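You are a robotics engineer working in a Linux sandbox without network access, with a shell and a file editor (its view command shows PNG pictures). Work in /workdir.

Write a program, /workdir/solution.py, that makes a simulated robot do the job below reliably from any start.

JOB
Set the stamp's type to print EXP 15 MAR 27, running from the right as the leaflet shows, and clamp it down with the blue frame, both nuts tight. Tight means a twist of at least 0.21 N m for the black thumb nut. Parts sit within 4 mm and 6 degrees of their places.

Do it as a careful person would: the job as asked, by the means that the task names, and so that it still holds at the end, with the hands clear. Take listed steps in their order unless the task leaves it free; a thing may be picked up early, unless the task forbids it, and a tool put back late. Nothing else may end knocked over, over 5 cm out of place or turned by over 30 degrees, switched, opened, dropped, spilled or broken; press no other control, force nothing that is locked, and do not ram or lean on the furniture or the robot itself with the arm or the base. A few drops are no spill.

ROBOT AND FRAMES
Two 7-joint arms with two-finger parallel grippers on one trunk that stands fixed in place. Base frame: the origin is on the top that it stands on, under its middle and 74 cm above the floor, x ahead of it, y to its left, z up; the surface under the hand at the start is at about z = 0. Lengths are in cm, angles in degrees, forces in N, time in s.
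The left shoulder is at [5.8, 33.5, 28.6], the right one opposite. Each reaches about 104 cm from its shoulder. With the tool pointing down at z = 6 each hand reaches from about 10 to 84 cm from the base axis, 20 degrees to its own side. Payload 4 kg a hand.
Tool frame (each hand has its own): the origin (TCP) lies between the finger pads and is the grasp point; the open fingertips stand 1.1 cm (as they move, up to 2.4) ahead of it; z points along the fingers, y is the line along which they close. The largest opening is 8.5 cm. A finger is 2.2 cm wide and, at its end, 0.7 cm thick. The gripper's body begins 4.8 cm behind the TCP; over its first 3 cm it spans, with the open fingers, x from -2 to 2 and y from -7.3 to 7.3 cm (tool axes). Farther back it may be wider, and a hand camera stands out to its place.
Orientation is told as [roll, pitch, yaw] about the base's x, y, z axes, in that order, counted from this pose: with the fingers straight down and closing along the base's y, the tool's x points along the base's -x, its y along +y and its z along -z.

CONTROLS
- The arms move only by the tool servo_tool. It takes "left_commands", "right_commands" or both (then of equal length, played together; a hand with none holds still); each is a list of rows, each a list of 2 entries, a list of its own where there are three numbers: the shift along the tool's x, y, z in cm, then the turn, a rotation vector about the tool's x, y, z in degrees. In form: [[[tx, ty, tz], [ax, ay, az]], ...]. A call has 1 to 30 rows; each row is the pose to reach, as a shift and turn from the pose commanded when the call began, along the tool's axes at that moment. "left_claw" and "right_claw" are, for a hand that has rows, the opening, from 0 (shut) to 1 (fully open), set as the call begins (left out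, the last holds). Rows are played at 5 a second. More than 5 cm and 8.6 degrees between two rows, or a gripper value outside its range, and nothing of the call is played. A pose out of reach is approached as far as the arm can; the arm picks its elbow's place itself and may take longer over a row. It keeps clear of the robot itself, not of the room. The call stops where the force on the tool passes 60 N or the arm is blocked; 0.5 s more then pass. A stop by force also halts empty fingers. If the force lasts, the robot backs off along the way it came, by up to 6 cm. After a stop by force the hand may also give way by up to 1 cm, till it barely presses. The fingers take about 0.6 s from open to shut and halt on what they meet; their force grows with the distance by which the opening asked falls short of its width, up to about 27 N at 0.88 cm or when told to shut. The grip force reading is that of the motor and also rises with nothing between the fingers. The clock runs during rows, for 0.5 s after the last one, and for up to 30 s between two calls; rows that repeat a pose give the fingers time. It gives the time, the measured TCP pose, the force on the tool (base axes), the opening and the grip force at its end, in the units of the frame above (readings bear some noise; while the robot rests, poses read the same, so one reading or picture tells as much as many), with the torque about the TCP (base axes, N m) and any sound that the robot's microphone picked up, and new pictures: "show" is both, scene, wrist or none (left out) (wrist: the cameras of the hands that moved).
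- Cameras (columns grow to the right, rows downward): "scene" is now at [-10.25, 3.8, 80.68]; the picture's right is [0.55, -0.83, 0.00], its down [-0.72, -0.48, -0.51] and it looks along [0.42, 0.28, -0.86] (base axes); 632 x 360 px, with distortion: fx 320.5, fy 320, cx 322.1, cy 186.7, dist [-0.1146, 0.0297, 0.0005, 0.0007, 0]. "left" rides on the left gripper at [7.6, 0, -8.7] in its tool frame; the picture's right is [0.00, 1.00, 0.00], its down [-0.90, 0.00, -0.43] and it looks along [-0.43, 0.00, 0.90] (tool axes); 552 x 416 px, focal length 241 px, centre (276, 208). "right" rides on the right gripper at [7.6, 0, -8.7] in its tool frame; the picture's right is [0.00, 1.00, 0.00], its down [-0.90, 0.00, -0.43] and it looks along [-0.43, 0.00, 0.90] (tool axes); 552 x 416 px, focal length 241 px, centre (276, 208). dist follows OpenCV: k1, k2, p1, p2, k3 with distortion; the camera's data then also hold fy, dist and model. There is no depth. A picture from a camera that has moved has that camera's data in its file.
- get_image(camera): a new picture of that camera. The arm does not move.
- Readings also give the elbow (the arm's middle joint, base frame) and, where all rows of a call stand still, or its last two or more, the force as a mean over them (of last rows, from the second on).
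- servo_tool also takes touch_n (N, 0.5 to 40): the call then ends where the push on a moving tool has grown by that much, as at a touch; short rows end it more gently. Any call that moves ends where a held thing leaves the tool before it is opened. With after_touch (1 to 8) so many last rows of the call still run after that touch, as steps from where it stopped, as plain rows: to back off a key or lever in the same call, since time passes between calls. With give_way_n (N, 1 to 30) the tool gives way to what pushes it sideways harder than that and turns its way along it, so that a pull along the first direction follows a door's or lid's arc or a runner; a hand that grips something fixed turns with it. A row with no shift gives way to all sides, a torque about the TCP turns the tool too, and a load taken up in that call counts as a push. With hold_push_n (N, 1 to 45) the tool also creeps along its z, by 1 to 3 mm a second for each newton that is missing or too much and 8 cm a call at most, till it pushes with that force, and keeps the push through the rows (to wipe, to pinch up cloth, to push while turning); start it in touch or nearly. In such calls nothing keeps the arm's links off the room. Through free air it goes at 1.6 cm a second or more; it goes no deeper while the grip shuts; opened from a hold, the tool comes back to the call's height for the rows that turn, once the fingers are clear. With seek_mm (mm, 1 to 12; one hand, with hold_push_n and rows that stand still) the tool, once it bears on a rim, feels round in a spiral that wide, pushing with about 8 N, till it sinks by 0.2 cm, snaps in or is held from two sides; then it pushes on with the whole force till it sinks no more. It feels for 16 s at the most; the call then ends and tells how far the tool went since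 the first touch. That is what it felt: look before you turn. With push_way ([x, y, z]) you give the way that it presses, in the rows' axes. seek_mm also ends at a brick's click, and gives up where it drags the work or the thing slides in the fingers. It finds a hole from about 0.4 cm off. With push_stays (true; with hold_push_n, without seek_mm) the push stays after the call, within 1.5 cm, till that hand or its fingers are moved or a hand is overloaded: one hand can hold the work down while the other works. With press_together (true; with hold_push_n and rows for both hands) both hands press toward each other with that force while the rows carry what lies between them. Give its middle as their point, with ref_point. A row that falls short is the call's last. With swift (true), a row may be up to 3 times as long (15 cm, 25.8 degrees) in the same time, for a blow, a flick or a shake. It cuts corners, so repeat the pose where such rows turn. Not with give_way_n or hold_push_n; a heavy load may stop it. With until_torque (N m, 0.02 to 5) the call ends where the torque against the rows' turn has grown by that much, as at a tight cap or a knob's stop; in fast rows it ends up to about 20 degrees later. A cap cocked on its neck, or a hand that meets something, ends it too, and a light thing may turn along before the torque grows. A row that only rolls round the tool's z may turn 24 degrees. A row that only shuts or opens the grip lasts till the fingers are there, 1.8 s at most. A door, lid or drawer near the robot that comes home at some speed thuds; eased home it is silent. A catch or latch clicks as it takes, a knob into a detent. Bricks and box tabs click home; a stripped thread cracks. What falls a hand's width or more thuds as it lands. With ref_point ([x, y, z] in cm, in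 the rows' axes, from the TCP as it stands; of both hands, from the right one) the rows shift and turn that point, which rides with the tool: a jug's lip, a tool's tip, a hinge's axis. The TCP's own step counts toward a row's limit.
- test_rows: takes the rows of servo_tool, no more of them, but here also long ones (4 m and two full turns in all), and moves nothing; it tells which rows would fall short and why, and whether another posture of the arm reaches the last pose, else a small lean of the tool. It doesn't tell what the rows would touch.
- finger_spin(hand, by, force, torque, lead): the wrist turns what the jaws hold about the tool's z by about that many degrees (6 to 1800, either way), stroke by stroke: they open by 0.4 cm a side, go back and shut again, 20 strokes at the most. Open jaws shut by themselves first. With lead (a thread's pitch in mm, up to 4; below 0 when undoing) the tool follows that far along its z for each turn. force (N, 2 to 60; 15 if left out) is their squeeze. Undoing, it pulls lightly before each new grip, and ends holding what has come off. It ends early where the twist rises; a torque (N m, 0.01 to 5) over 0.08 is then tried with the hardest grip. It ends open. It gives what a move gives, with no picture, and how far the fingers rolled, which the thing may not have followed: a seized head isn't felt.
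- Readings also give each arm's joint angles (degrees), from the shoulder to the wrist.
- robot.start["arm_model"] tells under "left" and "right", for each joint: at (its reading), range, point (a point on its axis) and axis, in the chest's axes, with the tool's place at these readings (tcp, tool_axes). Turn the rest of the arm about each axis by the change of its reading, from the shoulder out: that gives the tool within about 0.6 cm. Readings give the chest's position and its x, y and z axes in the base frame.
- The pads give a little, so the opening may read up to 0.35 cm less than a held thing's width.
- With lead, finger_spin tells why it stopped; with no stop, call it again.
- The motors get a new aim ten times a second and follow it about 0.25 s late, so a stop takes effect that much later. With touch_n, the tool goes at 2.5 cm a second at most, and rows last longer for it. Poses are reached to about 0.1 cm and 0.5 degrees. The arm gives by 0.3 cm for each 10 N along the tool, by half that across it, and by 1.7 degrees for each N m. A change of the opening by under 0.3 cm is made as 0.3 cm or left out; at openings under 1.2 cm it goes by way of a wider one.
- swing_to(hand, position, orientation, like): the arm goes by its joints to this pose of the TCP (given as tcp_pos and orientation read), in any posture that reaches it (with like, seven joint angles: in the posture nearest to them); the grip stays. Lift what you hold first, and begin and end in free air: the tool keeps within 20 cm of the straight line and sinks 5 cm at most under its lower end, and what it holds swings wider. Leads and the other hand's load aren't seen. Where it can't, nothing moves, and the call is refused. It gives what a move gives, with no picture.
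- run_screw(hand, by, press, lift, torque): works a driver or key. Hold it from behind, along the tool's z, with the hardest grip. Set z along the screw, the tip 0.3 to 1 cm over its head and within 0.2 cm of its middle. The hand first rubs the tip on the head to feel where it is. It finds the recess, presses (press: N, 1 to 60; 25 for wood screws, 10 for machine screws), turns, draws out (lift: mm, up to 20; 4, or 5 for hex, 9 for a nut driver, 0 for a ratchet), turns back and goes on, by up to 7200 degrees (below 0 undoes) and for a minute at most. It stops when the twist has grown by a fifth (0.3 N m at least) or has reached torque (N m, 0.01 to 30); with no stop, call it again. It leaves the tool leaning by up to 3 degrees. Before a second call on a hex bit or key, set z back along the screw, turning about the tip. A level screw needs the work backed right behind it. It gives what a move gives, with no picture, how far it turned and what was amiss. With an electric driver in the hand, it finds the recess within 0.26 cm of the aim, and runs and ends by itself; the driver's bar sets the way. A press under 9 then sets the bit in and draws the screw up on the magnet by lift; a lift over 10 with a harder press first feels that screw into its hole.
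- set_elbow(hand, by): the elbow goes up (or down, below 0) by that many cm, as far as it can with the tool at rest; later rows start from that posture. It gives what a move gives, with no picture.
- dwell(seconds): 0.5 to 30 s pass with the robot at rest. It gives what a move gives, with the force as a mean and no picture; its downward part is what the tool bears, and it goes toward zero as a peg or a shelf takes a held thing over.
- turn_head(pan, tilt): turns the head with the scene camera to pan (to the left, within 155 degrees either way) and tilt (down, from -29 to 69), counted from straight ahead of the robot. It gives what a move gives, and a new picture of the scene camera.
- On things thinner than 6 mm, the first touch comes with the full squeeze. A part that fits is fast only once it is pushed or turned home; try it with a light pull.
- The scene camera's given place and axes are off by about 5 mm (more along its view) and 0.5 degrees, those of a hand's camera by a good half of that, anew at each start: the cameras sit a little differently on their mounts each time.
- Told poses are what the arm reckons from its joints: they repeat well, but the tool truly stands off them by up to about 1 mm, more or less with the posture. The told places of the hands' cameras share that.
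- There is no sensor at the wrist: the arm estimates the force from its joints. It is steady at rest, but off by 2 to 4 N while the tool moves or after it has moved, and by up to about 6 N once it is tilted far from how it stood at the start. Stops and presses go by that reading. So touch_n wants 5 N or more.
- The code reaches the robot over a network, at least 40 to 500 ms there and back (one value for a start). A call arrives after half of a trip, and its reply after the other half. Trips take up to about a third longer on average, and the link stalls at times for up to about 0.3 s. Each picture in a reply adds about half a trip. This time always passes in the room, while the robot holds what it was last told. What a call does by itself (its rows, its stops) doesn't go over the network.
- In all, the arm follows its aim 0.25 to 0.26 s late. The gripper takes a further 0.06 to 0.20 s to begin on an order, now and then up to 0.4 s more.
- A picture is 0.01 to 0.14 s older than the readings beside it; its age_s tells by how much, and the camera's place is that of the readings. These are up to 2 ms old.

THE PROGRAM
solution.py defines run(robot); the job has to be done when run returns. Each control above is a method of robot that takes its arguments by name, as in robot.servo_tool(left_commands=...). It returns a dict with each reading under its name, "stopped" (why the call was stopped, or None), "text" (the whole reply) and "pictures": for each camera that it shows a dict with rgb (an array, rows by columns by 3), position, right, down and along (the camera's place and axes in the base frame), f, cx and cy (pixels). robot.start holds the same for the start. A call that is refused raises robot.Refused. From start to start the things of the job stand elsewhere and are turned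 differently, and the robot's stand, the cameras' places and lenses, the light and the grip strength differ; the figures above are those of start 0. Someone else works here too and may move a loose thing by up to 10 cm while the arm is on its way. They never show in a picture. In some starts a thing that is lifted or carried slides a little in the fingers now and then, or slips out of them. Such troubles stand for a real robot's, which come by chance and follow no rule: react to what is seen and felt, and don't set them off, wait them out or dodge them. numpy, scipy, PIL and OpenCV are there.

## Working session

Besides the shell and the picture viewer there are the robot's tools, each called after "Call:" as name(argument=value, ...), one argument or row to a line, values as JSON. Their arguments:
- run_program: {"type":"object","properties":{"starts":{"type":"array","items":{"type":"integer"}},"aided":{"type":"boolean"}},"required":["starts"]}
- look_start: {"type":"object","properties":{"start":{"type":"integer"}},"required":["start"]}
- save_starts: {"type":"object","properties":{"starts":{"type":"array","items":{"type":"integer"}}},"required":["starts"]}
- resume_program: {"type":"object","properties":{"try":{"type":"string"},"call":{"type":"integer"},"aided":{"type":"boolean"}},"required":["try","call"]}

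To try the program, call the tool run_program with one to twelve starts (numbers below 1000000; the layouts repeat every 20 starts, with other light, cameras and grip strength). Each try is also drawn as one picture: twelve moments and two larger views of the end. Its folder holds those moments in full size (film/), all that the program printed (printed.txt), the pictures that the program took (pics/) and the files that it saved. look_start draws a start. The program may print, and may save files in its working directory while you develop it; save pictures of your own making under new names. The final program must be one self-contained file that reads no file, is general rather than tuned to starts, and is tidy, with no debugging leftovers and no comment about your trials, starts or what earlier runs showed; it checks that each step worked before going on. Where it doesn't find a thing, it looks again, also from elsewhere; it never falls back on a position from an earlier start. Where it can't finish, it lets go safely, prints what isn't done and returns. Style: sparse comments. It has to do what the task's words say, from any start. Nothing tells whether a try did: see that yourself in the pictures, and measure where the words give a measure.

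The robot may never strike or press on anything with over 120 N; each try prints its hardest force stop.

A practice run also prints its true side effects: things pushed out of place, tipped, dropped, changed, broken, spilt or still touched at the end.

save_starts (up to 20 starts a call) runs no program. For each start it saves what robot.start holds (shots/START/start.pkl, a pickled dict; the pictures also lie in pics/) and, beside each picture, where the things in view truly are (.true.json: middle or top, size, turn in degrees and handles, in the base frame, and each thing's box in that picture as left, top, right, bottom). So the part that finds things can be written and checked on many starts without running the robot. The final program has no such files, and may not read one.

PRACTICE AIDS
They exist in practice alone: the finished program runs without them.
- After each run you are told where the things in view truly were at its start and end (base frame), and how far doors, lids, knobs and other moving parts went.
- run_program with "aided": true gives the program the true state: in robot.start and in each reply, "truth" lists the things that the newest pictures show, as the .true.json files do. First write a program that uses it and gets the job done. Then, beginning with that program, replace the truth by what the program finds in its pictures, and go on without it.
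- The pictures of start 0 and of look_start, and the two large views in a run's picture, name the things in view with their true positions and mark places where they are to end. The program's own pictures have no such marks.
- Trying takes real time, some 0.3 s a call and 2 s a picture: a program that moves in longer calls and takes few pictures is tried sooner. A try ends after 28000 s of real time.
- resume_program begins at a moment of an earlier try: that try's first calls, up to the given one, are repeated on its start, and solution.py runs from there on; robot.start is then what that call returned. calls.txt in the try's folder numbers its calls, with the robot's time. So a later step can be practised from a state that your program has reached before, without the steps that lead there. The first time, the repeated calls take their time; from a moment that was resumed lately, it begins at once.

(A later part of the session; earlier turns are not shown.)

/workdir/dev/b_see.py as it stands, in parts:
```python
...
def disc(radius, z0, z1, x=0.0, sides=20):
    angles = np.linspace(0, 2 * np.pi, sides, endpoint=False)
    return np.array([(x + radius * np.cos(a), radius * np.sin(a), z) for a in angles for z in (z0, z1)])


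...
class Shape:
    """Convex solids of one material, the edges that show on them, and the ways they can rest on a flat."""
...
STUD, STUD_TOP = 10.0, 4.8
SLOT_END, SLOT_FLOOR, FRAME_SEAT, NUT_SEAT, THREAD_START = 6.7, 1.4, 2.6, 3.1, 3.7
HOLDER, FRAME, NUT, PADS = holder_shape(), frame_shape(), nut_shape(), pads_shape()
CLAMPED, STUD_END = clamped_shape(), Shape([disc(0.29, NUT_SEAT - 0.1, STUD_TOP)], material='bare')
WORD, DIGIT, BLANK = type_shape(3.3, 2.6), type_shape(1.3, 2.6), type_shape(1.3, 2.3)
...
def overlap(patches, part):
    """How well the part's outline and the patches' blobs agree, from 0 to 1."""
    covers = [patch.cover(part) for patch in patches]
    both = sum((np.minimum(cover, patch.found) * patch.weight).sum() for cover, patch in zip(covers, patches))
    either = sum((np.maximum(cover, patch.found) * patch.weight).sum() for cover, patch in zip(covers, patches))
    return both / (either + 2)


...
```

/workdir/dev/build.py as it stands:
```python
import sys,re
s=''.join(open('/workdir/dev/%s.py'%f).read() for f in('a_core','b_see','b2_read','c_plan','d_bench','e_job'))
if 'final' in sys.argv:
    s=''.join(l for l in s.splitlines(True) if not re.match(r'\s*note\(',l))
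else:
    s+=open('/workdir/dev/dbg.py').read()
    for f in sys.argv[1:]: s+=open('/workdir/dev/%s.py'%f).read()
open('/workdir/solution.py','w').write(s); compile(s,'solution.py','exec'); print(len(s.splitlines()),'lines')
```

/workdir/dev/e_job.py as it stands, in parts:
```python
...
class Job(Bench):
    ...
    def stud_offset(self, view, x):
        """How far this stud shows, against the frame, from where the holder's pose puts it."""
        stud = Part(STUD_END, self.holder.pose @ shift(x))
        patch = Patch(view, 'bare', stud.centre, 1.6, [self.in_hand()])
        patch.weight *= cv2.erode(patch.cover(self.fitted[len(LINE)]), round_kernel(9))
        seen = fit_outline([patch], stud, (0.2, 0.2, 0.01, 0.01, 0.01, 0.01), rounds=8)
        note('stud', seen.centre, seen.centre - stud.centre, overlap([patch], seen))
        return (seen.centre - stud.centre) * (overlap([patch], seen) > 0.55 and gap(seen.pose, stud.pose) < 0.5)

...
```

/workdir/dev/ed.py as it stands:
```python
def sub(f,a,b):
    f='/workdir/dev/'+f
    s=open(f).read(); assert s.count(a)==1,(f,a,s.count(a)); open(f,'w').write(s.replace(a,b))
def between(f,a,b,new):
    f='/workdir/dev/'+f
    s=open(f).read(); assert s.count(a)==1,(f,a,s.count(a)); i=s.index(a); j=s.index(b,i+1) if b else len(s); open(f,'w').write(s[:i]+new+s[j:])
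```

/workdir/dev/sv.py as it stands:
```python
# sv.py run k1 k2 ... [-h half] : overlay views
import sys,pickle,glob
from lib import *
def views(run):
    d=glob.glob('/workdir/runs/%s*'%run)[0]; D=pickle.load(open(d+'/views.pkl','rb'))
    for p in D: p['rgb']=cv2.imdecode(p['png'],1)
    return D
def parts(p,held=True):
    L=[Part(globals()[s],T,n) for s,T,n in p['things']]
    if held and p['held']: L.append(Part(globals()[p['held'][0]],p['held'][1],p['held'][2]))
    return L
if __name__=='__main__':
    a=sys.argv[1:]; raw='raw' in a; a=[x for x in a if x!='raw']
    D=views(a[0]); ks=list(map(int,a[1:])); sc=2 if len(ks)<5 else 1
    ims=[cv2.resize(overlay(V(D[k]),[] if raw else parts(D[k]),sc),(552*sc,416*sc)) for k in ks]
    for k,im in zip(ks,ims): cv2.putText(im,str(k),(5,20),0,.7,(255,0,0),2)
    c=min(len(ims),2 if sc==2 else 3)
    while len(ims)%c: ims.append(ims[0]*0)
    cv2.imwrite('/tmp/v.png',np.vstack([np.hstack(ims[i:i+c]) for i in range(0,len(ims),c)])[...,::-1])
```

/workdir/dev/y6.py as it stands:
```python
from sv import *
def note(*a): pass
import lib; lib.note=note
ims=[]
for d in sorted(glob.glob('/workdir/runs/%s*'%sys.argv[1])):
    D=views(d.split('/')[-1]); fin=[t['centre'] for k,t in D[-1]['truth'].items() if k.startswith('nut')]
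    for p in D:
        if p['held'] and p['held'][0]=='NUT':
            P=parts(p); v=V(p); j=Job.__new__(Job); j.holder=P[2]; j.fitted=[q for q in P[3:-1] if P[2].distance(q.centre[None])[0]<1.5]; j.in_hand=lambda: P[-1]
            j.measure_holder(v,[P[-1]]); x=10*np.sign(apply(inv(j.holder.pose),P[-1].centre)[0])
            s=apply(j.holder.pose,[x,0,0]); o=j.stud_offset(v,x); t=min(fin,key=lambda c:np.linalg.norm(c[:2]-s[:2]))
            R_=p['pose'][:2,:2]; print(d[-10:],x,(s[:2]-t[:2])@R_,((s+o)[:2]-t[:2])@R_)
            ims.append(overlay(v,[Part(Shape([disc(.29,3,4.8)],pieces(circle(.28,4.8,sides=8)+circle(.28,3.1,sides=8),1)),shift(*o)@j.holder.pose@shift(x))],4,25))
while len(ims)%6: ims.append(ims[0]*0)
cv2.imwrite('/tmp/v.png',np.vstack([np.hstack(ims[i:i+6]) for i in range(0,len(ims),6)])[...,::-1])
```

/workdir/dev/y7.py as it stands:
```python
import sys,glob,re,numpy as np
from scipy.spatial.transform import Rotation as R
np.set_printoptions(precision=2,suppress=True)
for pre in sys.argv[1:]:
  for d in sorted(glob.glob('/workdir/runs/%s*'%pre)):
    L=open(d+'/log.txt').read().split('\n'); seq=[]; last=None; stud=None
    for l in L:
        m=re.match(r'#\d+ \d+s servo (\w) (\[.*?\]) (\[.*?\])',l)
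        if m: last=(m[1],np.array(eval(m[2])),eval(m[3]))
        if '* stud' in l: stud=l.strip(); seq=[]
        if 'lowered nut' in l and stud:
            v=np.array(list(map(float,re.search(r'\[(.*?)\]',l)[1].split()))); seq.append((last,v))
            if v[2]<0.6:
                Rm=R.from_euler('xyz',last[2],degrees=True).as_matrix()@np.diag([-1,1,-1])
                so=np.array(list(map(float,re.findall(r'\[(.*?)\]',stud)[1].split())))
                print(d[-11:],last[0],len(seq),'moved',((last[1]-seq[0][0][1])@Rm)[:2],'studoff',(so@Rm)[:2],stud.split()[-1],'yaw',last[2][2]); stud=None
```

```bash
cd /workdir/dev; python - <<'E'
from ed import *
sub('b_see.py',"Shape([disc(0.29, NUT_SEAT - 0.1, STUD_TOP)], material='bare')","Shape([disc(0.29, NUT_SEAT - 0.25, STUD_TOP - 0.15)], material='bare')")
sub('e_job.py',"(overlap([patch], seen) > 0.55 and","(overlap([patch], seen) > 0.42 and")
E
python y6.py 020; python y6.py 019
```

```text
20_start10 10.0 [ 0.069 -0.156] [ 0.069 -0.166]
20_start10 -10.0 [ 0.219 -0.174] [ 0.149 -0.185]
20_start11 10.0 [ 0.009 -0.028] [0.006 0.001]
20_start11 -10.0 [-0.065  0.066] [-0.036  0.015]
20_start12 10.0 [-0.116 -0.063] [-0.073  0.021]
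20_start12 -10.0 [ 0.017 -0.006] [-0.072  0.011]
20_start13 10.0 [ 0.037 -0.145] [ 0.049 -0.085]
20_start13 -10.0 [-0.11  -0.113] [-0.113 -0.142]
20_start14 10.0 [-0.004 -0.009] [0.009 0.052]
20_start14 -10.0 [0.209 0.044] [ 0.064 -0.031]
20_start15 10.0 [ 0.153 -0.103] [0.094 0.042]
020_start8 10.0 [ 0.052 -0.153] [-0.066  0.009]
020_start8 -10.0 [-0.025  0.015] [-0.018  0.071]
020_start9 10.0 [ 0.002 -0.071] [ 0.018 -0.038]
020_start9 -10.0 [0.027 0.021] [-0.029  0.057]
19_start15 10.0 [0.011 0.065] [0.03  0.124]
19_start18 10.0 [ 0.03  -0.109] [-0.047 -0.004]
19_start18 -10.0 [ 0.024 -0.022] [0.013 0.011]
019_start2 10.0 [-0.074 -0.127] [ 0.022 -0.076]
019_start2 -10.0 [ 0.032 -0.301] [ 0.2   -0.025]
019_start3 10.0 [ 0.015 -0.162] [ 0.08  -0.042]
019_start3 -10.0 [ 0.183 -0.042] [ 0.136 -0.015]
019_start4 10.0 [-0.043 -0.118] [-0.066 -0.072]
019_start4 -10.0 [-0.092 -0.046] [-0.166 -0.002]
019_start5 10.0 [ 0.117 -0.088] [ 0.107 -0.041]
019_start5 -10.0 [ 0.202 -0.125] [0.057 0.04 ]
019_start6 10.0 [-0.08  -0.131] [-0.042  0.015]
019_start6 -10.0 [ 0.066 -0.049] [ 0.015 -0.136]
019_start7 10.0 [-0.092 -0.112] [ 0.036 -0.041]
019_start7 -10.0 [ 0.225 -0.022] [ 0.105 -0.083]
```

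```bash
cd /workdir/dev; python build.py
```

```text
1759 lines
```

Call:
run_program(
  starts=[55,40,41,56,57,59,44,45],
  aided=true,
)

```text
start 55: the program ran to its end; ended at 899 s after 298 calls; force stops 0; side effects: none; picture: runs/022_start55/film.png
truly, at the start (base frame, cm): type holder middle [21.7, -3.0, 2.4], turned -172.0 degrees; expiry type middle [27.8, 31.3, 2.0], turned -90.0 degrees; blank type middle [16.2, 31.3, 1.8], turned -90.0 degrees; one type middle [22.0, 28.9, 2.0], turned -90.0 degrees; five type middle [16.2, 36.8, 2.0], turned -90.0 degrees; march type middle [27.8, 24.9, 2.0], turned -90.0 degrees; two type middle [22.0, 24.1, 2.0], turned -90.0 degrees; seven type middle [22.0, 38.5, 2.0], turned -90.0 degrees; clamp frame middle [23.1, -16.1, 2.1], turned 2.0 degrees; black thumb nut middle [18.8, -22.9, 1.3], turned -178.0 degrees; black thumb nut middle [27.8, -22.7, 1.3], turned -178.0 degrees; date stamp leaflet middle [52.0, 0.8, 13.3], turned -94.0 degrees; april type middle [27.8, 37.7, 2.0], turned -90.0 degrees; four type middle [22.0, 33.7, 2.0], turned -90.0 degrees; type tray middle [22.0, 31.3, 0.6], turned -90.0 degrees; clamp tray middle [23.2, -18.6, 0.9], turned -88.0 degrees
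truly, at the end (base frame, cm): type holder middle [21.7, -3.0, 2.4], turned -172.0 degrees; expiry type middle [16.7, -3.7, 2.8], turned -172.0 degrees; blank type middle [19.0, -3.3, 2.6], turned -172.0 degrees; one type middle [20.3, -3.1, 2.8], turned -172.0 degrees; five type middle [21.6, -3.0, 2.8], turned -172.0 degrees; march type middle [23.9, -2.6, 2.8], turned -172.0 degrees; two type middle [26.1, -2.3, 2.8], turned -172.0 degrees; seven type middle [27.4, -2.1, 2.8], turned -172.0 degrees; clamp frame middle [21.8, -2.9, 2.8], turned 8.0 degrees; black thumb nut middle [11.8, -4.4, 3.8], turned -150.0 degrees; black thumb nut middle [31.6, -1.5, 3.8], turned -177.0 degrees
Done: the type is set for EXP 15 MAR 27 and clamped, both nuts tight.

start 40: the program ran to its end; ended at 891 s after 298 calls; force stops 0; side effects: none; picture: runs/022_start40/film.png
truly, at the start (base frame, cm): type holder middle [25.0, 15.8, 2.4], turned -90.0 degrees; expiry type middle [32.8, 41.3, 2.0], turned -90.0 degrees; blank type middle [21.2, 41.3, 1.8], turned -90.0 degrees; one type middle [27.0, 38.9, 2.0], turned -90.0 degrees; march type middle [32.8, 34.9, 2.0], turned -90.0 degrees; two type middle [27.0, 34.1, 2.0], turned -90.0 degrees; seven type middle [27.0, 48.5, 2.0], turned -90.0 degrees; clamp frame middle [24.2, -6.2, 2.1], turned -13.0 degrees; black thumb nut middle [18.3, -11.7, 1.3], turned 167.0 degrees; black thumb nut middle [27.0, -13.7, 1.3], turned 167.0 degrees; date stamp leaflet middle [55.6, 15.7, 13.3], turned -87.0 degrees; april type middle [32.8, 47.7, 2.0], turned -90.0 degrees; four type middle [27.0, 43.7, 2.0], turned -90.0 degrees; type tray middle [27.0, 41.3, 0.6], turned -90.0 degrees; clamp tray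 middle [23.6, -8.6, 0.9], turned -103.0 degrees; eight type middle [21.2, 35.8, 2.0], turned -90.0 degrees
truly, at the end (base frame, cm): type holder middle [25.1, 15.8, 2.4], turned -90.0 degrees; expiry type middle [25.0, 10.7, 2.8], turned -90.0 degrees; blank type middle [25.0, 13.0, 2.6], turned -90.0 degrees; one type middle [25.0, 14.3, 2.8], turned -90.0 degrees; five type middle [25.1, 15.6, 2.8], turned -90.0 degrees; march type middle [25.0, 17.9, 2.8], turned -90.0 degrees; two type middle [25.1, 20.2, 2.8], turned -90.0 degrees; seven type middle [25.0, 21.5, 2.8], turned -90.0 degrees; clamp frame middle [25.1, 15.8, 2.8], turned 90.0 degrees; black thumb nut middle [25.1, 25.8, 3.8], turned 145.0 degrees; black thumb nut middle [25.1, 5.8, 3.8], turned 137.0 degrees
Done: the type is set for EXP 15 MAR 27 and clamped, both nuts tight.

start 41: the program ran to its end; ended at 810 s after 266 calls; force stops 0; side effects: none; picture: runs/022_start41/film.png
truly, at the start (base frame, cm): type holder middle [25.0, -4.2, 2.4], turned -90.0 degrees; expiry type middle [35.2, 23.0, 2.0], turned -90.0 degrees; blank type middle [23.6, 23.1, 1.8], turned -90.0 degrees; one type middle [29.4, 20.6, 2.0], turned -90.0 degrees; five type middle [23.6, 28.6, 2.0], turned -90.0 degrees; march type middle [35.2, 16.6, 2.0], turned -90.0 degrees; two type middle [29.4, 15.8, 2.0], turned -90.0 degrees; seven type middle [29.4, 30.2, 2.0], turned -90.0 degrees; clamp frame middle [27.4, -26.7, 2.1], turned 1.0 degrees; black thumb nut middle [23.0, -33.5, 1.3], turned -179.0 degrees; black thumb nut middle [32.0, -33.3, 1.3], turned -179.0 degrees; date stamp leaflet middle [57.9, -9.1, 13.3], turned -91.0 degrees; april type middle [35.2, 29.4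, 2.0], turned -90.0 degrees; four type middle [29.4, 25.4, 2.0], turned -90.0 degrees; type tray middle [29.4, 23.0, 0.6], turned -90.0 degrees; eight type middle [23.6, 17.6, 2.0], turned -90.0 degrees
truly, at the end (base frame, cm): type holder middle [24.9, -4.2, 2.4], turned -90.0 degrees; expiry type middle [25.0, -9.2, 2.8], turned -90.0 degrees; blank type middle [25.0, -6.9, 2.6], turned -90.0 degrees; one type middle [24.9, -5.6, 2.8], turned -90.0 degrees; five type middle [24.9, -4.3, 2.8], turned -90.0 degrees; march type middle [24.9, -2.0, 2.8], turned -90.0 degrees; two type middle [24.9, 0.3, 2.8], turned -90.0 degrees; seven type middle [24.9, 1.6, 2.8], turned -90.0 degrees; clamp frame middle [24.9, -4.3, 2.8], turned -90.0 degrees; black thumb nut middle [24.9, -14.2, 3.8], turned 144.0 degrees; black thumb nut middle [24.9, 5.8, 3.8], turned 170.0 degrees
Done: the type is set for EXP 15 MAR 27 and clamped, both nuts tight.

start 56: the program ran to its end; ended at 827 s after 276 calls; force stops 0; side effects: none; picture: runs/022_start56/film.png
truly, at the start (base frame, cm): type holder middle [25.0, -14.2, 2.4], turned -90.0 degrees; expiry type middle [32.8, 11.3, 2.0], turned -90.0 degrees; blank type middle [21.2, 11.3, 1.8], turned -90.0 degrees; one type middle [27.0, 8.9, 2.0], turned -90.0 degrees; five type middle [21.2, 16.8, 2.0], turned -90.0 degrees; march type middle [32.8, 4.9, 2.0], turned -90.0 degrees; two type middle [27.0, 4.1, 2.0], turned -90.0 degrees; seven type middle [27.0, 18.5, 2.0], turned -90.0 degrees; clamp frame middle [26.7, -36.1, 2.1], turned -5.0 degrees; black thumb nut middle [21.6, -42.4, 1.3], turned 175.0 degrees; black thumb nut middle [30.6, -43.1, 1.3], turned 175.0 degrees; date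 stamp leaflet middle [52.7, -7.8, 13.3], turned -87.0 degrees; clamp tray middle [26.5, -38.6, 0.9], turned -95.0 degrees; april type middle [32.8, 17.7, 2.0], turned -90.0 degrees; four type middle [27.0, 13.7, 2.0], turned -90.0 degrees; type tray middle [27.0, 11.3, 0.6], turned -90.0 degrees
truly, at the end (base frame, cm): type holder middle [25.0, -14.3, 2.4], turned -90.0 degrees; expiry type middle [25.0, -19.3, 2.8], turned -90.0 degrees; blank type middle [25.0, -17.0, 2.6], turned -90.0 degrees; one type middle [25.0, -15.7, 2.8], turned -90.0 degrees; five type middle [24.9, -14.4, 2.8], turned -90.0 degrees; march type middle [25.0, -12.1, 2.8], turned -90.0 degrees; seven type middle [25.0, -8.5, 2.8], turned -91.0 degrees; clamp frame middle [25.0, -14.3, 2.9], turned 90.0 degrees; black thumb nut middle [24.9, -24.3, 3.8], turned -123.0 degrees; black thumb nut middle [25.0, -4.3, 3.8], turned -87.0 degrees
Done: the type is set for EXP 15 MAR 27 and clamped, both nuts tight.

start 57: the program ran to its end; ended at 775 s after 263 calls; force stops 0; side effects: none; picture: runs/022_start57/film.png
truly, at the start (base frame, cm): type holder middle [25.0, 5.8, 2.4], turned -90.0 degrees; expiry type middle [34.9, 33.5, 2.0], turned -85.0 degrees; blank type middle [23.4, 32.5, 1.8], turned -85.0 degrees; one type middle [29.3, 30.6, 2.0], turned -85.0 degrees; five type middle [22.9, 38.0, 2.0], turned -85.0 degrees; march type middle [35.4, 27.1, 2.0], turned -85.0 degrees; two type middle [29.7, 25.8, 2.0], turned -85.0 degrees; seven type middle [28.5, 40.2, 2.0], turned -85.0 degrees; clamp frame middle [24.7, -15.5, 2.1], turned -9.0 degrees; black thumb nut middle [19.2, -21.4, 1.3], turned 171.0 degrees; black thumb nut middle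 [28.1, -22.8, 1.3], turned 171.0 degrees; april type middle [34.4, 39.8, 2.0], turned -85.0 degrees; date stamp leaflet middle [57.3, 0.8, 13.3], turned -88.0 degrees; four type middle [28.9, 35.4, 2.0], turned -85.0 degrees; type tray middle [29.1, 33.0, 0.6], turned -85.0 degrees; clamp tray middle [24.3, -17.9, 0.9], turned -99.0 degrees
truly, at the end (base frame, cm): type holder middle [25.0, 5.8, 2.4], turned -90.0 degrees; expiry type middle [24.9, 0.8, 2.8], turned -90.0 degrees; blank type middle [24.9, 3.1, 2.6], turned -90.0 degrees; one type middle [25.0, 4.4, 2.8], turned -90.0 degrees; five type middle [24.9, 5.7, 2.8], turned -90.0 degrees; march type middle [24.9, 8.0, 2.8], turned -90.0 degrees; two type middle [24.9, 10.3, 2.8], turned -90.0 degrees; seven type middle [24.9, 11.6, 2.8], turned -90.0 degrees; clamp frame middle [25.0, 5.7, 2.8], turned -90.0 degrees; black thumb nut middle [25.0, -4.2, 3.8], turned 143.0 degrees; black thumb nut middle [24.9, 15.8, 3.8], turned -160.0 degrees
Done: the type is set for EXP 15 MAR 27 and clamped, both nuts tight.

start 59: the program ran to its end; ended at 805 s after 259 calls; force stops 0; side effects: none; picture: runs/022_start59/film.png
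truly, at the start (base frame, cm): type holder middle [25.0, -4.2, 2.4], turned -90.0 degrees; expiry type middle [35.2, 23.8, 2.0], turned -86.0 degrees; blank type middle [23.7, 23.0, 1.8], turned -86.0 degrees; one type middle [29.6, 21.0, 2.0], turned -86.0 degrees; five type middle [23.3, 28.5, 2.0], turned -86.0 degrees; march type middle [35.7, 17.4, 2.0], turned -86.0 degrees; two type middle [29.9, 16.2, 2.0], turned -86.0 degrees; seven type middle [29.0, 30.6, 2.0], turned -86.0 degrees; clamp frame middle [26.1, -26.3, 2.1], turned 6.0 degrees; black thumb nut middle [22.3, -33.4, 1.3], turned -174.0 degrees; black thumb nut middle [31.2, -32.5, 1.3], turned -174.0 degrees; date stamp leaflet middle [54.4, 6.4, 13.3], turned -83.0 degrees; april type middle [34.8, 30.2, 2.0], turned -86.0 degrees; four type middle [29.3, 25.8, 2.0], turned -86.0 degrees; type tray middle [29.5, 23.4, 0.6], turned -86.0 degrees; eight type middle [24.0, 17.5, 2.0], turned -86.0 degrees
truly, at the end (base frame, cm): type holder middle [25.0, -4.2, 2.4], turned -90.0 degrees; expiry type middle [24.9, -9.2, 2.8], turned -90.0 degrees; blank type middle [25.0, -6.9, 2.6], turned -90.0 degrees; one type middle [25.0, -5.6, 2.8], turned -90.0 degrees; five type middle [25.0, -4.3, 2.8], turned -90.0 degrees; march type middle [25.0, -2.0, 2.8], turned -90.0 degrees; two type middle [24.9, 0.3, 2.8], turned -90.0 degrees; seven type middle [25.0, 1.6, 2.8], turned -90.0 degrees; clamp frame middle [25.0, -4.3, 2.8], turned -90.0 degrees; black thumb nut middle [25.0, -14.2, 3.8], turned 144.0 degrees; black thumb nut middle [25.0, 5.8, 3.8], turned 153.0 degrees
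Done: the type is set for EXP 15 MAR 27 and clamped, both nuts tight.

start 44: the program ran to its end; ended at 776 s after 253 calls; force stops 0; side effects: none; picture: runs/022_start44/film.png
truly, at the start (base frame, cm): type holder middle [21.5, -10.7, 2.4], turned -178.0 degrees; expiry type middle [35.8, 23.6, 2.0], turned -86.0 degrees; blank type middle [24.2, 22.9, 1.8], turned -86.0 degrees; one type middle [30.2, 20.9, 2.0], turned -86.0 degrees; five type middle [23.9, 28.4, 2.0], turned -86.0 degrees; march type middle [36.2, 17.3, 2.0], turned -86.0 degrees; two type middle [30.5, 16.1, 2.0], turned -86.0 degrees; seven type middle [29.5, 30.4, 2.0], turned -86.0 degrees; clamp frame middle [27.4, -25.3, 2.1], turned -5.0 degrees; black thumb nut middle [22.4, -31.6, 1.3], turned 175.0 degrees; black thumb nut middle [31.4, -32.3, 1.3], turned 175.0 degrees; clamp tray middle [27.2, -27.8, 0.9], turned -95.0 degrees; date stamp leaflet middle [56.3, 1.1, 13.3], turned -94.0 degrees; april type middle [35.4, 30.0, 2.0], turned -86.0 degrees; four type middle [29.8, 25.7, 2.0], turned -86.0 degrees; type tray middle [30.0, 23.3, 0.6], turned -86.0 degrees
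truly, at the end (base frame, cm): type holder middle [21.5, -10.6, 2.4], turned -178.0 degrees; expiry type middle [16.5, -10.8, 2.8], turned -178.0 degrees; blank type middle [18.8, -10.7, 2.6], turned -178.0 degrees; one type middle [20.1, -10.7, 2.8], turned -178.0 degrees; five type middle [21.4, -10.7, 2.8], turned -178.0 degrees; march type middle [23.7, -10.5, 2.8], turned -178.0 degrees; two type middle [26.0, -10.4, 2.8], turned -178.0 degrees; seven type middle [27.3, -10.4, 2.8], turned -178.0 degrees; clamp frame middle [21.5, -10.6, 2.9], turned 2.0 degrees; black thumb nut middle [11.5, -11.0, 3.8], turned 142.0 degrees; black thumb nut middle [31.5, -10.3, 3.8], turned 155.0 degrees
Done: the type is set for EXP 15 MAR 27 and clamped, both nuts tight.

start 45: the program ran to its end; ended at 888 s after 329 calls; force stops 0; side effects: none; picture: runs/022_start45/film.png
truly, at the start (base frame, cm): type holder middle [23.9, -13.8, 2.4], turned 170.0 degrees; expiry type middle [32.8, 21.3, 2.0], turned -90.0 degrees; blank type middle [21.2, 21.3, 1.8], turned -90.0 degrees; one type middle [27.0, 18.9, 2.0], turned -90.0 degrees; five type middle [21.2, 26.8, 2.0], turned -90.0 degrees; march type middle [32.8, 14.9, 2.0], turned -90.0 degrees; two type middle [27.0, 14.1, 2.0], turned -90.0 degrees; seven type middle [27.0, 28.5, 2.0], turned -90.0 degrees; clamp frame middle [26.7, -26.1, 2.1], turned 0.0 degrees; black thumb nut middle [22.2, -32.8, 1.3], turned 180.0 degrees; black thumb nut middle [31.2, -32.8, 1.3], turned 180.0 degrees; date stamp leaflet middle [56.4, 6.6, 13.3], turned -91.0 degrees; april type middle [32.8, 27.7, 2.0], turned -90.0 degrees; clamp tray middle [26.7, -28.6, 0.9], turned -90.0 degrees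; four type middle [27.0, 23.7, 2.0], turned -90.0 degrees; type tray middle [27.0, 21.3, 0.6], turned -90.0 degrees
truly, at the end (base frame, cm): type holder middle [23.9, -13.7, 2.4], turned 171.0 degrees; expiry type middle [19.0, -12.9, 2.8], turned 171.0 degrees; blank type middle [21.2, -13.2, 2.6], turned 171.0 degrees; one type middle [22.5, -13.4, 2.8], turned 171.0 degrees; five type middle [23.8, -13.6, 2.8], turned 171.0 degrees; march type middle [26.1, -14.0, 2.8], turned 171.0 degrees; two type middle [28.3, -14.4, 2.8], turned 171.0 degrees; seven type middle [29.6, -14.6, 2.8], turned 171.0 degrees; clamp frame middle [24.0, -13.6, 2.8], turned -9.0 degrees; black thumb nut middle [14.1, -12.0, 3.8], turned 166.0 degrees; black thumb nut middle [33.8, -15.3, 3.8], turned 166.0 degrees
Done: the type is set for EXP 15 MAR 27 and clamped, both nuts tight.
```

```bash
cd /workdir/dev; python sm.py 022; python y7.py 022; cd ../runs; grep -E "T two|T nut|\* read|finge" 022_start56/log.txt | cut -c1-50,100-300 | tail -50; python -c "
from PIL import Image
im=Image.open('022_start56/film.png'); print(im.size); im.thumbnail((1300,1300)); im.save('/tmp/v.png')"
```

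```text
022_start40  real 863 hold 0.69 conf 1.02 {'7': 2} blank:lean12/12 1:lean9/9 5:lean21/21 2:REFUSED 2:lean12/12 7:lean8/8 left nut:insp0.89 left nut:lean3/3
022_start41  real 807 hold 0.62 conf 0.93 {} MAR:SLIP[28 4 7] MAR:mishap MAR:lean3/3 left nut:lean3/3
022_start44  real 783 hold 0.65 conf 0.92 {} 
022_start45  real 875 hold 0.69 conf 0.81 {'frame': 2, 'left nut': 2} MAR:SLIP[30 3 7] MAR:mishap 7:SLIP[27 28 7] 7:mishap left nut:insp0.69
022_start55  real 870 hold 0.54 conf 0.98 {'blank': 2, '5': 2} blank:lean8/8 blank:short 5:lean30/30 7:lean6/6 frame:lean3/3 right nut:lean3/3 T-right nut:short
022_start56  real 799 hold 0.61 conf 1.03 {} right nut:lean15/15 right nut:mishap right nut:lean6/6
022_start57  real 802 hold 0.64 conf 0.97 {} 5:lean6/6 7:lean6/6
022_start59  real 790 hold 0.62 conf 0.95 {} 
022_start40 r 1 moved [0. 0.] studoff [-0.07 -0.  ] 0.80 yaw -120.0
022_start40 r 1 moved [0. 0.] studoff [ 0.02 -0.04] 0.80 yaw -119.9
022_start41 l 1 moved [0. 0.] studoff [0.05 0.02] 0.83 yaw 104.7
022_start41 l 1 moved [0. 0.] studoff [-0.04  0.03] 0.80 yaw 134.4
022_start44 l 1 moved [0. 0.] studoff [0.02 0.05] 0.84 yaw 92.0
022_start44 l 1 moved [0. 0.] studoff [0.01 0.01] 0.82 yaw 107.0
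022_start45 l 1 moved [0. 0.] studoff [-0.04  0.08] 0.80 yaw 95.0
022_start45 l 1 moved [0. 0.] studoff [-0.05  0.09] 0.82 yaw 125.3
022_start45 l 1 moved [0. 0.] studoff [-0.16  0.27] 0.83 yaw 110.9
022_start55 l 1 moved [0. 0.] studoff [-0.11  0.09] 0.82 yaw 143.6
022_start55 l 1 moved [0. 0.] studoff [-0.06  0.06] 0.80 yaw 128.3
022_start56 r 1 moved [0. 0.] studoff [-0.02  0.09] 0.78 yaw -165.7
022_start56 r 1 moved [0. 0.] studoff [ 0.   -0.04] 0.80 yaw -120.2
022_start57 l 1 moved [0. 0.] studoff [0.11 0.07] 0.82 yaw 104.8
022_start57 l 1 moved [0. 0.] studoff [-0.12 -0.  ] 0.79 yaw 149.8
022_start59 l 1 moved [0. 0.] studoff [0.02 0.03] 0.84 yaw 104.8
022_start59 l 1 moved [0. 0.] studoff [-0.14 -0.03] 0.83 yaw 119.7
  T nut1 [25.0, -24.2, 4.4] -98.0 0
  T nut1 [30.6, -43.1, 1.3] 175.0 0
  T nut1 [25.0, -24.2, 4.4] -98.0 0
  T nut1 [30.6, -43.1, 1.3] 175.0 0
  T nut1 [25.0, -24.2, 4.4] -98.0 0
  T nut1 [30.6, -43.1, 1.3] 175.0 0
#221 417s finge l [25.01, -24.29, 6.36] [-0.1, 0.0, 46, 69, 162] E[30, 5, 48] by=1800 orque=0.2   ['fingers rolled: 920.0', 'strokes: 6']
  T nut1 [25.0, -24.2, 4.1] 66.0 0
  T nut1 [30.6, -43.1, 1.3] 175.0 0
  T nut1 [25.0, -24.2, 4.1] 66.0 0
  T nut1 [30.6, -43.1, 1.3] 175.0 0
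#223 490s finge l [24.87, -24.18, 6.08] [0.4, 0.5,, 46, 69, 161] E[30, 4, 48] by=1800 orque=0.2   ['fingers rolled: 900.0', 'strokes: 6']
  T two type [25.0, -9.8, 2.8] -90.0 0
  T nut1 [24.9, -24.2, 3.9] -105.0 0
  T nut1 [30.6, -43.1, 1.3] 175.0 0
  T nut1 [24.9, -24.2, 3.9] -105.0 0
  T nut1 [30.6, -43.1, 1.3] 175.0 0
#225 539s finge l [24.88, -24.21, 5.92] [-0.1, 0.5 11, 57, 10] E[20, 2, 53] by=1800 orque=0.2  the twist at the wrist rose to the torque asked for ['fingers rolled: 360.0', 'strokes: 5']
  T nut1 [25.0, -24.2, 3.8] -112.0 0
  T nut0 [30.6, -43.1, 1.3] 175.0 0
#226 551s finge l [24.9, -24.2, 5.9] [-0.1, 0.4, 8, 58, 17] E[21, 2, 53] by=60 orque=0.35  the twist at the wrist rose to the torque asked for ['fingers rolled: 1.0', 'strokes: 2']
  T nut1 [25.0, -24.2, 3.8] -120.0 0
#227 562s finge l [24.88, -24.21, 5.91] [-0.2, 0.5 14, 58, 19] E[21, 3, 53] by=60 orque=0.35  the twist at the wrist rose to the torque asked for ['fingers rolled: 1.0', 'strokes: 2']
  T nut1 [24.9, -24.2, 3.8] -123.0 0
  T nut0 [30.6, -43.1, 1.3] 175.0 1
  T nut0 [30.7, -43.2, 6.7] 175.0 1
  T nut0 [23.8, -6.1, 6.7] -63.0 0
  T nut0 [23.8, -6.1, 6.8] -63.0 0
  T nut0 [25.0, -4.3, 6.7] -63.0 0
  T nut0 [25.0, -4.3, 6.0] -63.0 0
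  T nut0 [25.0, -4.3, 4.5] -63.0 0
  T nut0 [25.0, -4.2, 4.4] -62.0 0
#259 671s finge r [25.04, -4.25, 6.35] [0.6, 0.3, -45, 37, -170] E[7, -8, 63] by=1800 orque=0.2   ['fingers rolled: 940.0', 'strokes: 6']
  T nut0 [25.0, -4.2, 4.1] 85.0 0
#261 743s finge r [24.99, -4.27, 6.04] [-0.1, -0.927, -48, 37, -168] E[6, -7, 62] by=1800 orque=0.2   ['fingers rolled: 900.0', 'strokes: 6']
  T nut1 [24.9, -24.3, 3.8] -123.0 0
  T nut0 [25.0, -4.3, 3.9] -93.0 0
#263 783s finge r [25.0, -4.23, 5.99] [0.2, -0.2,  -31, 30, -108] E[11, -12, 64] by=1800 orque=0.2  the twist at the wrist rose to the torque asked for ['fingers rolled: 322.0', 'strokes: 4']
  T nut0 [25.0, -4.3, 3.8] -75.0 0
#264 796s finge r [25.0, -4.22, 5.99] [0.1, -0.2, 36, 32, -123] E[10, -10, 64] by=60 orque=0.35  the twist at the wrist rose to the torque asked for ['fingers rolled: 21.0', 'strokes: 2']
  T nut0 [25.0, -4.3, 3.8] -81.0 0
#265 808s finge r [25.02, -4.2, 5.99] [0.2, -0.2, -38, 32, -128] E[10, -10, 64] by=60 orque=0.35  the twist at the wrist rose to the torque asked for ['fingers rolled: 1.0', 'strokes: 2']
  T nut0 [25.0, -4.3, 3.8] -87.0 0
  * read EXP EXP 0.82
  * read blank blank 0.83
  * read 1 1 0.92
  * read 5 5 0.89
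  * read MAR MAR 0.81
  * read 2 2 0.86
  * read 7 7 0.88
(1280, 1000)
```

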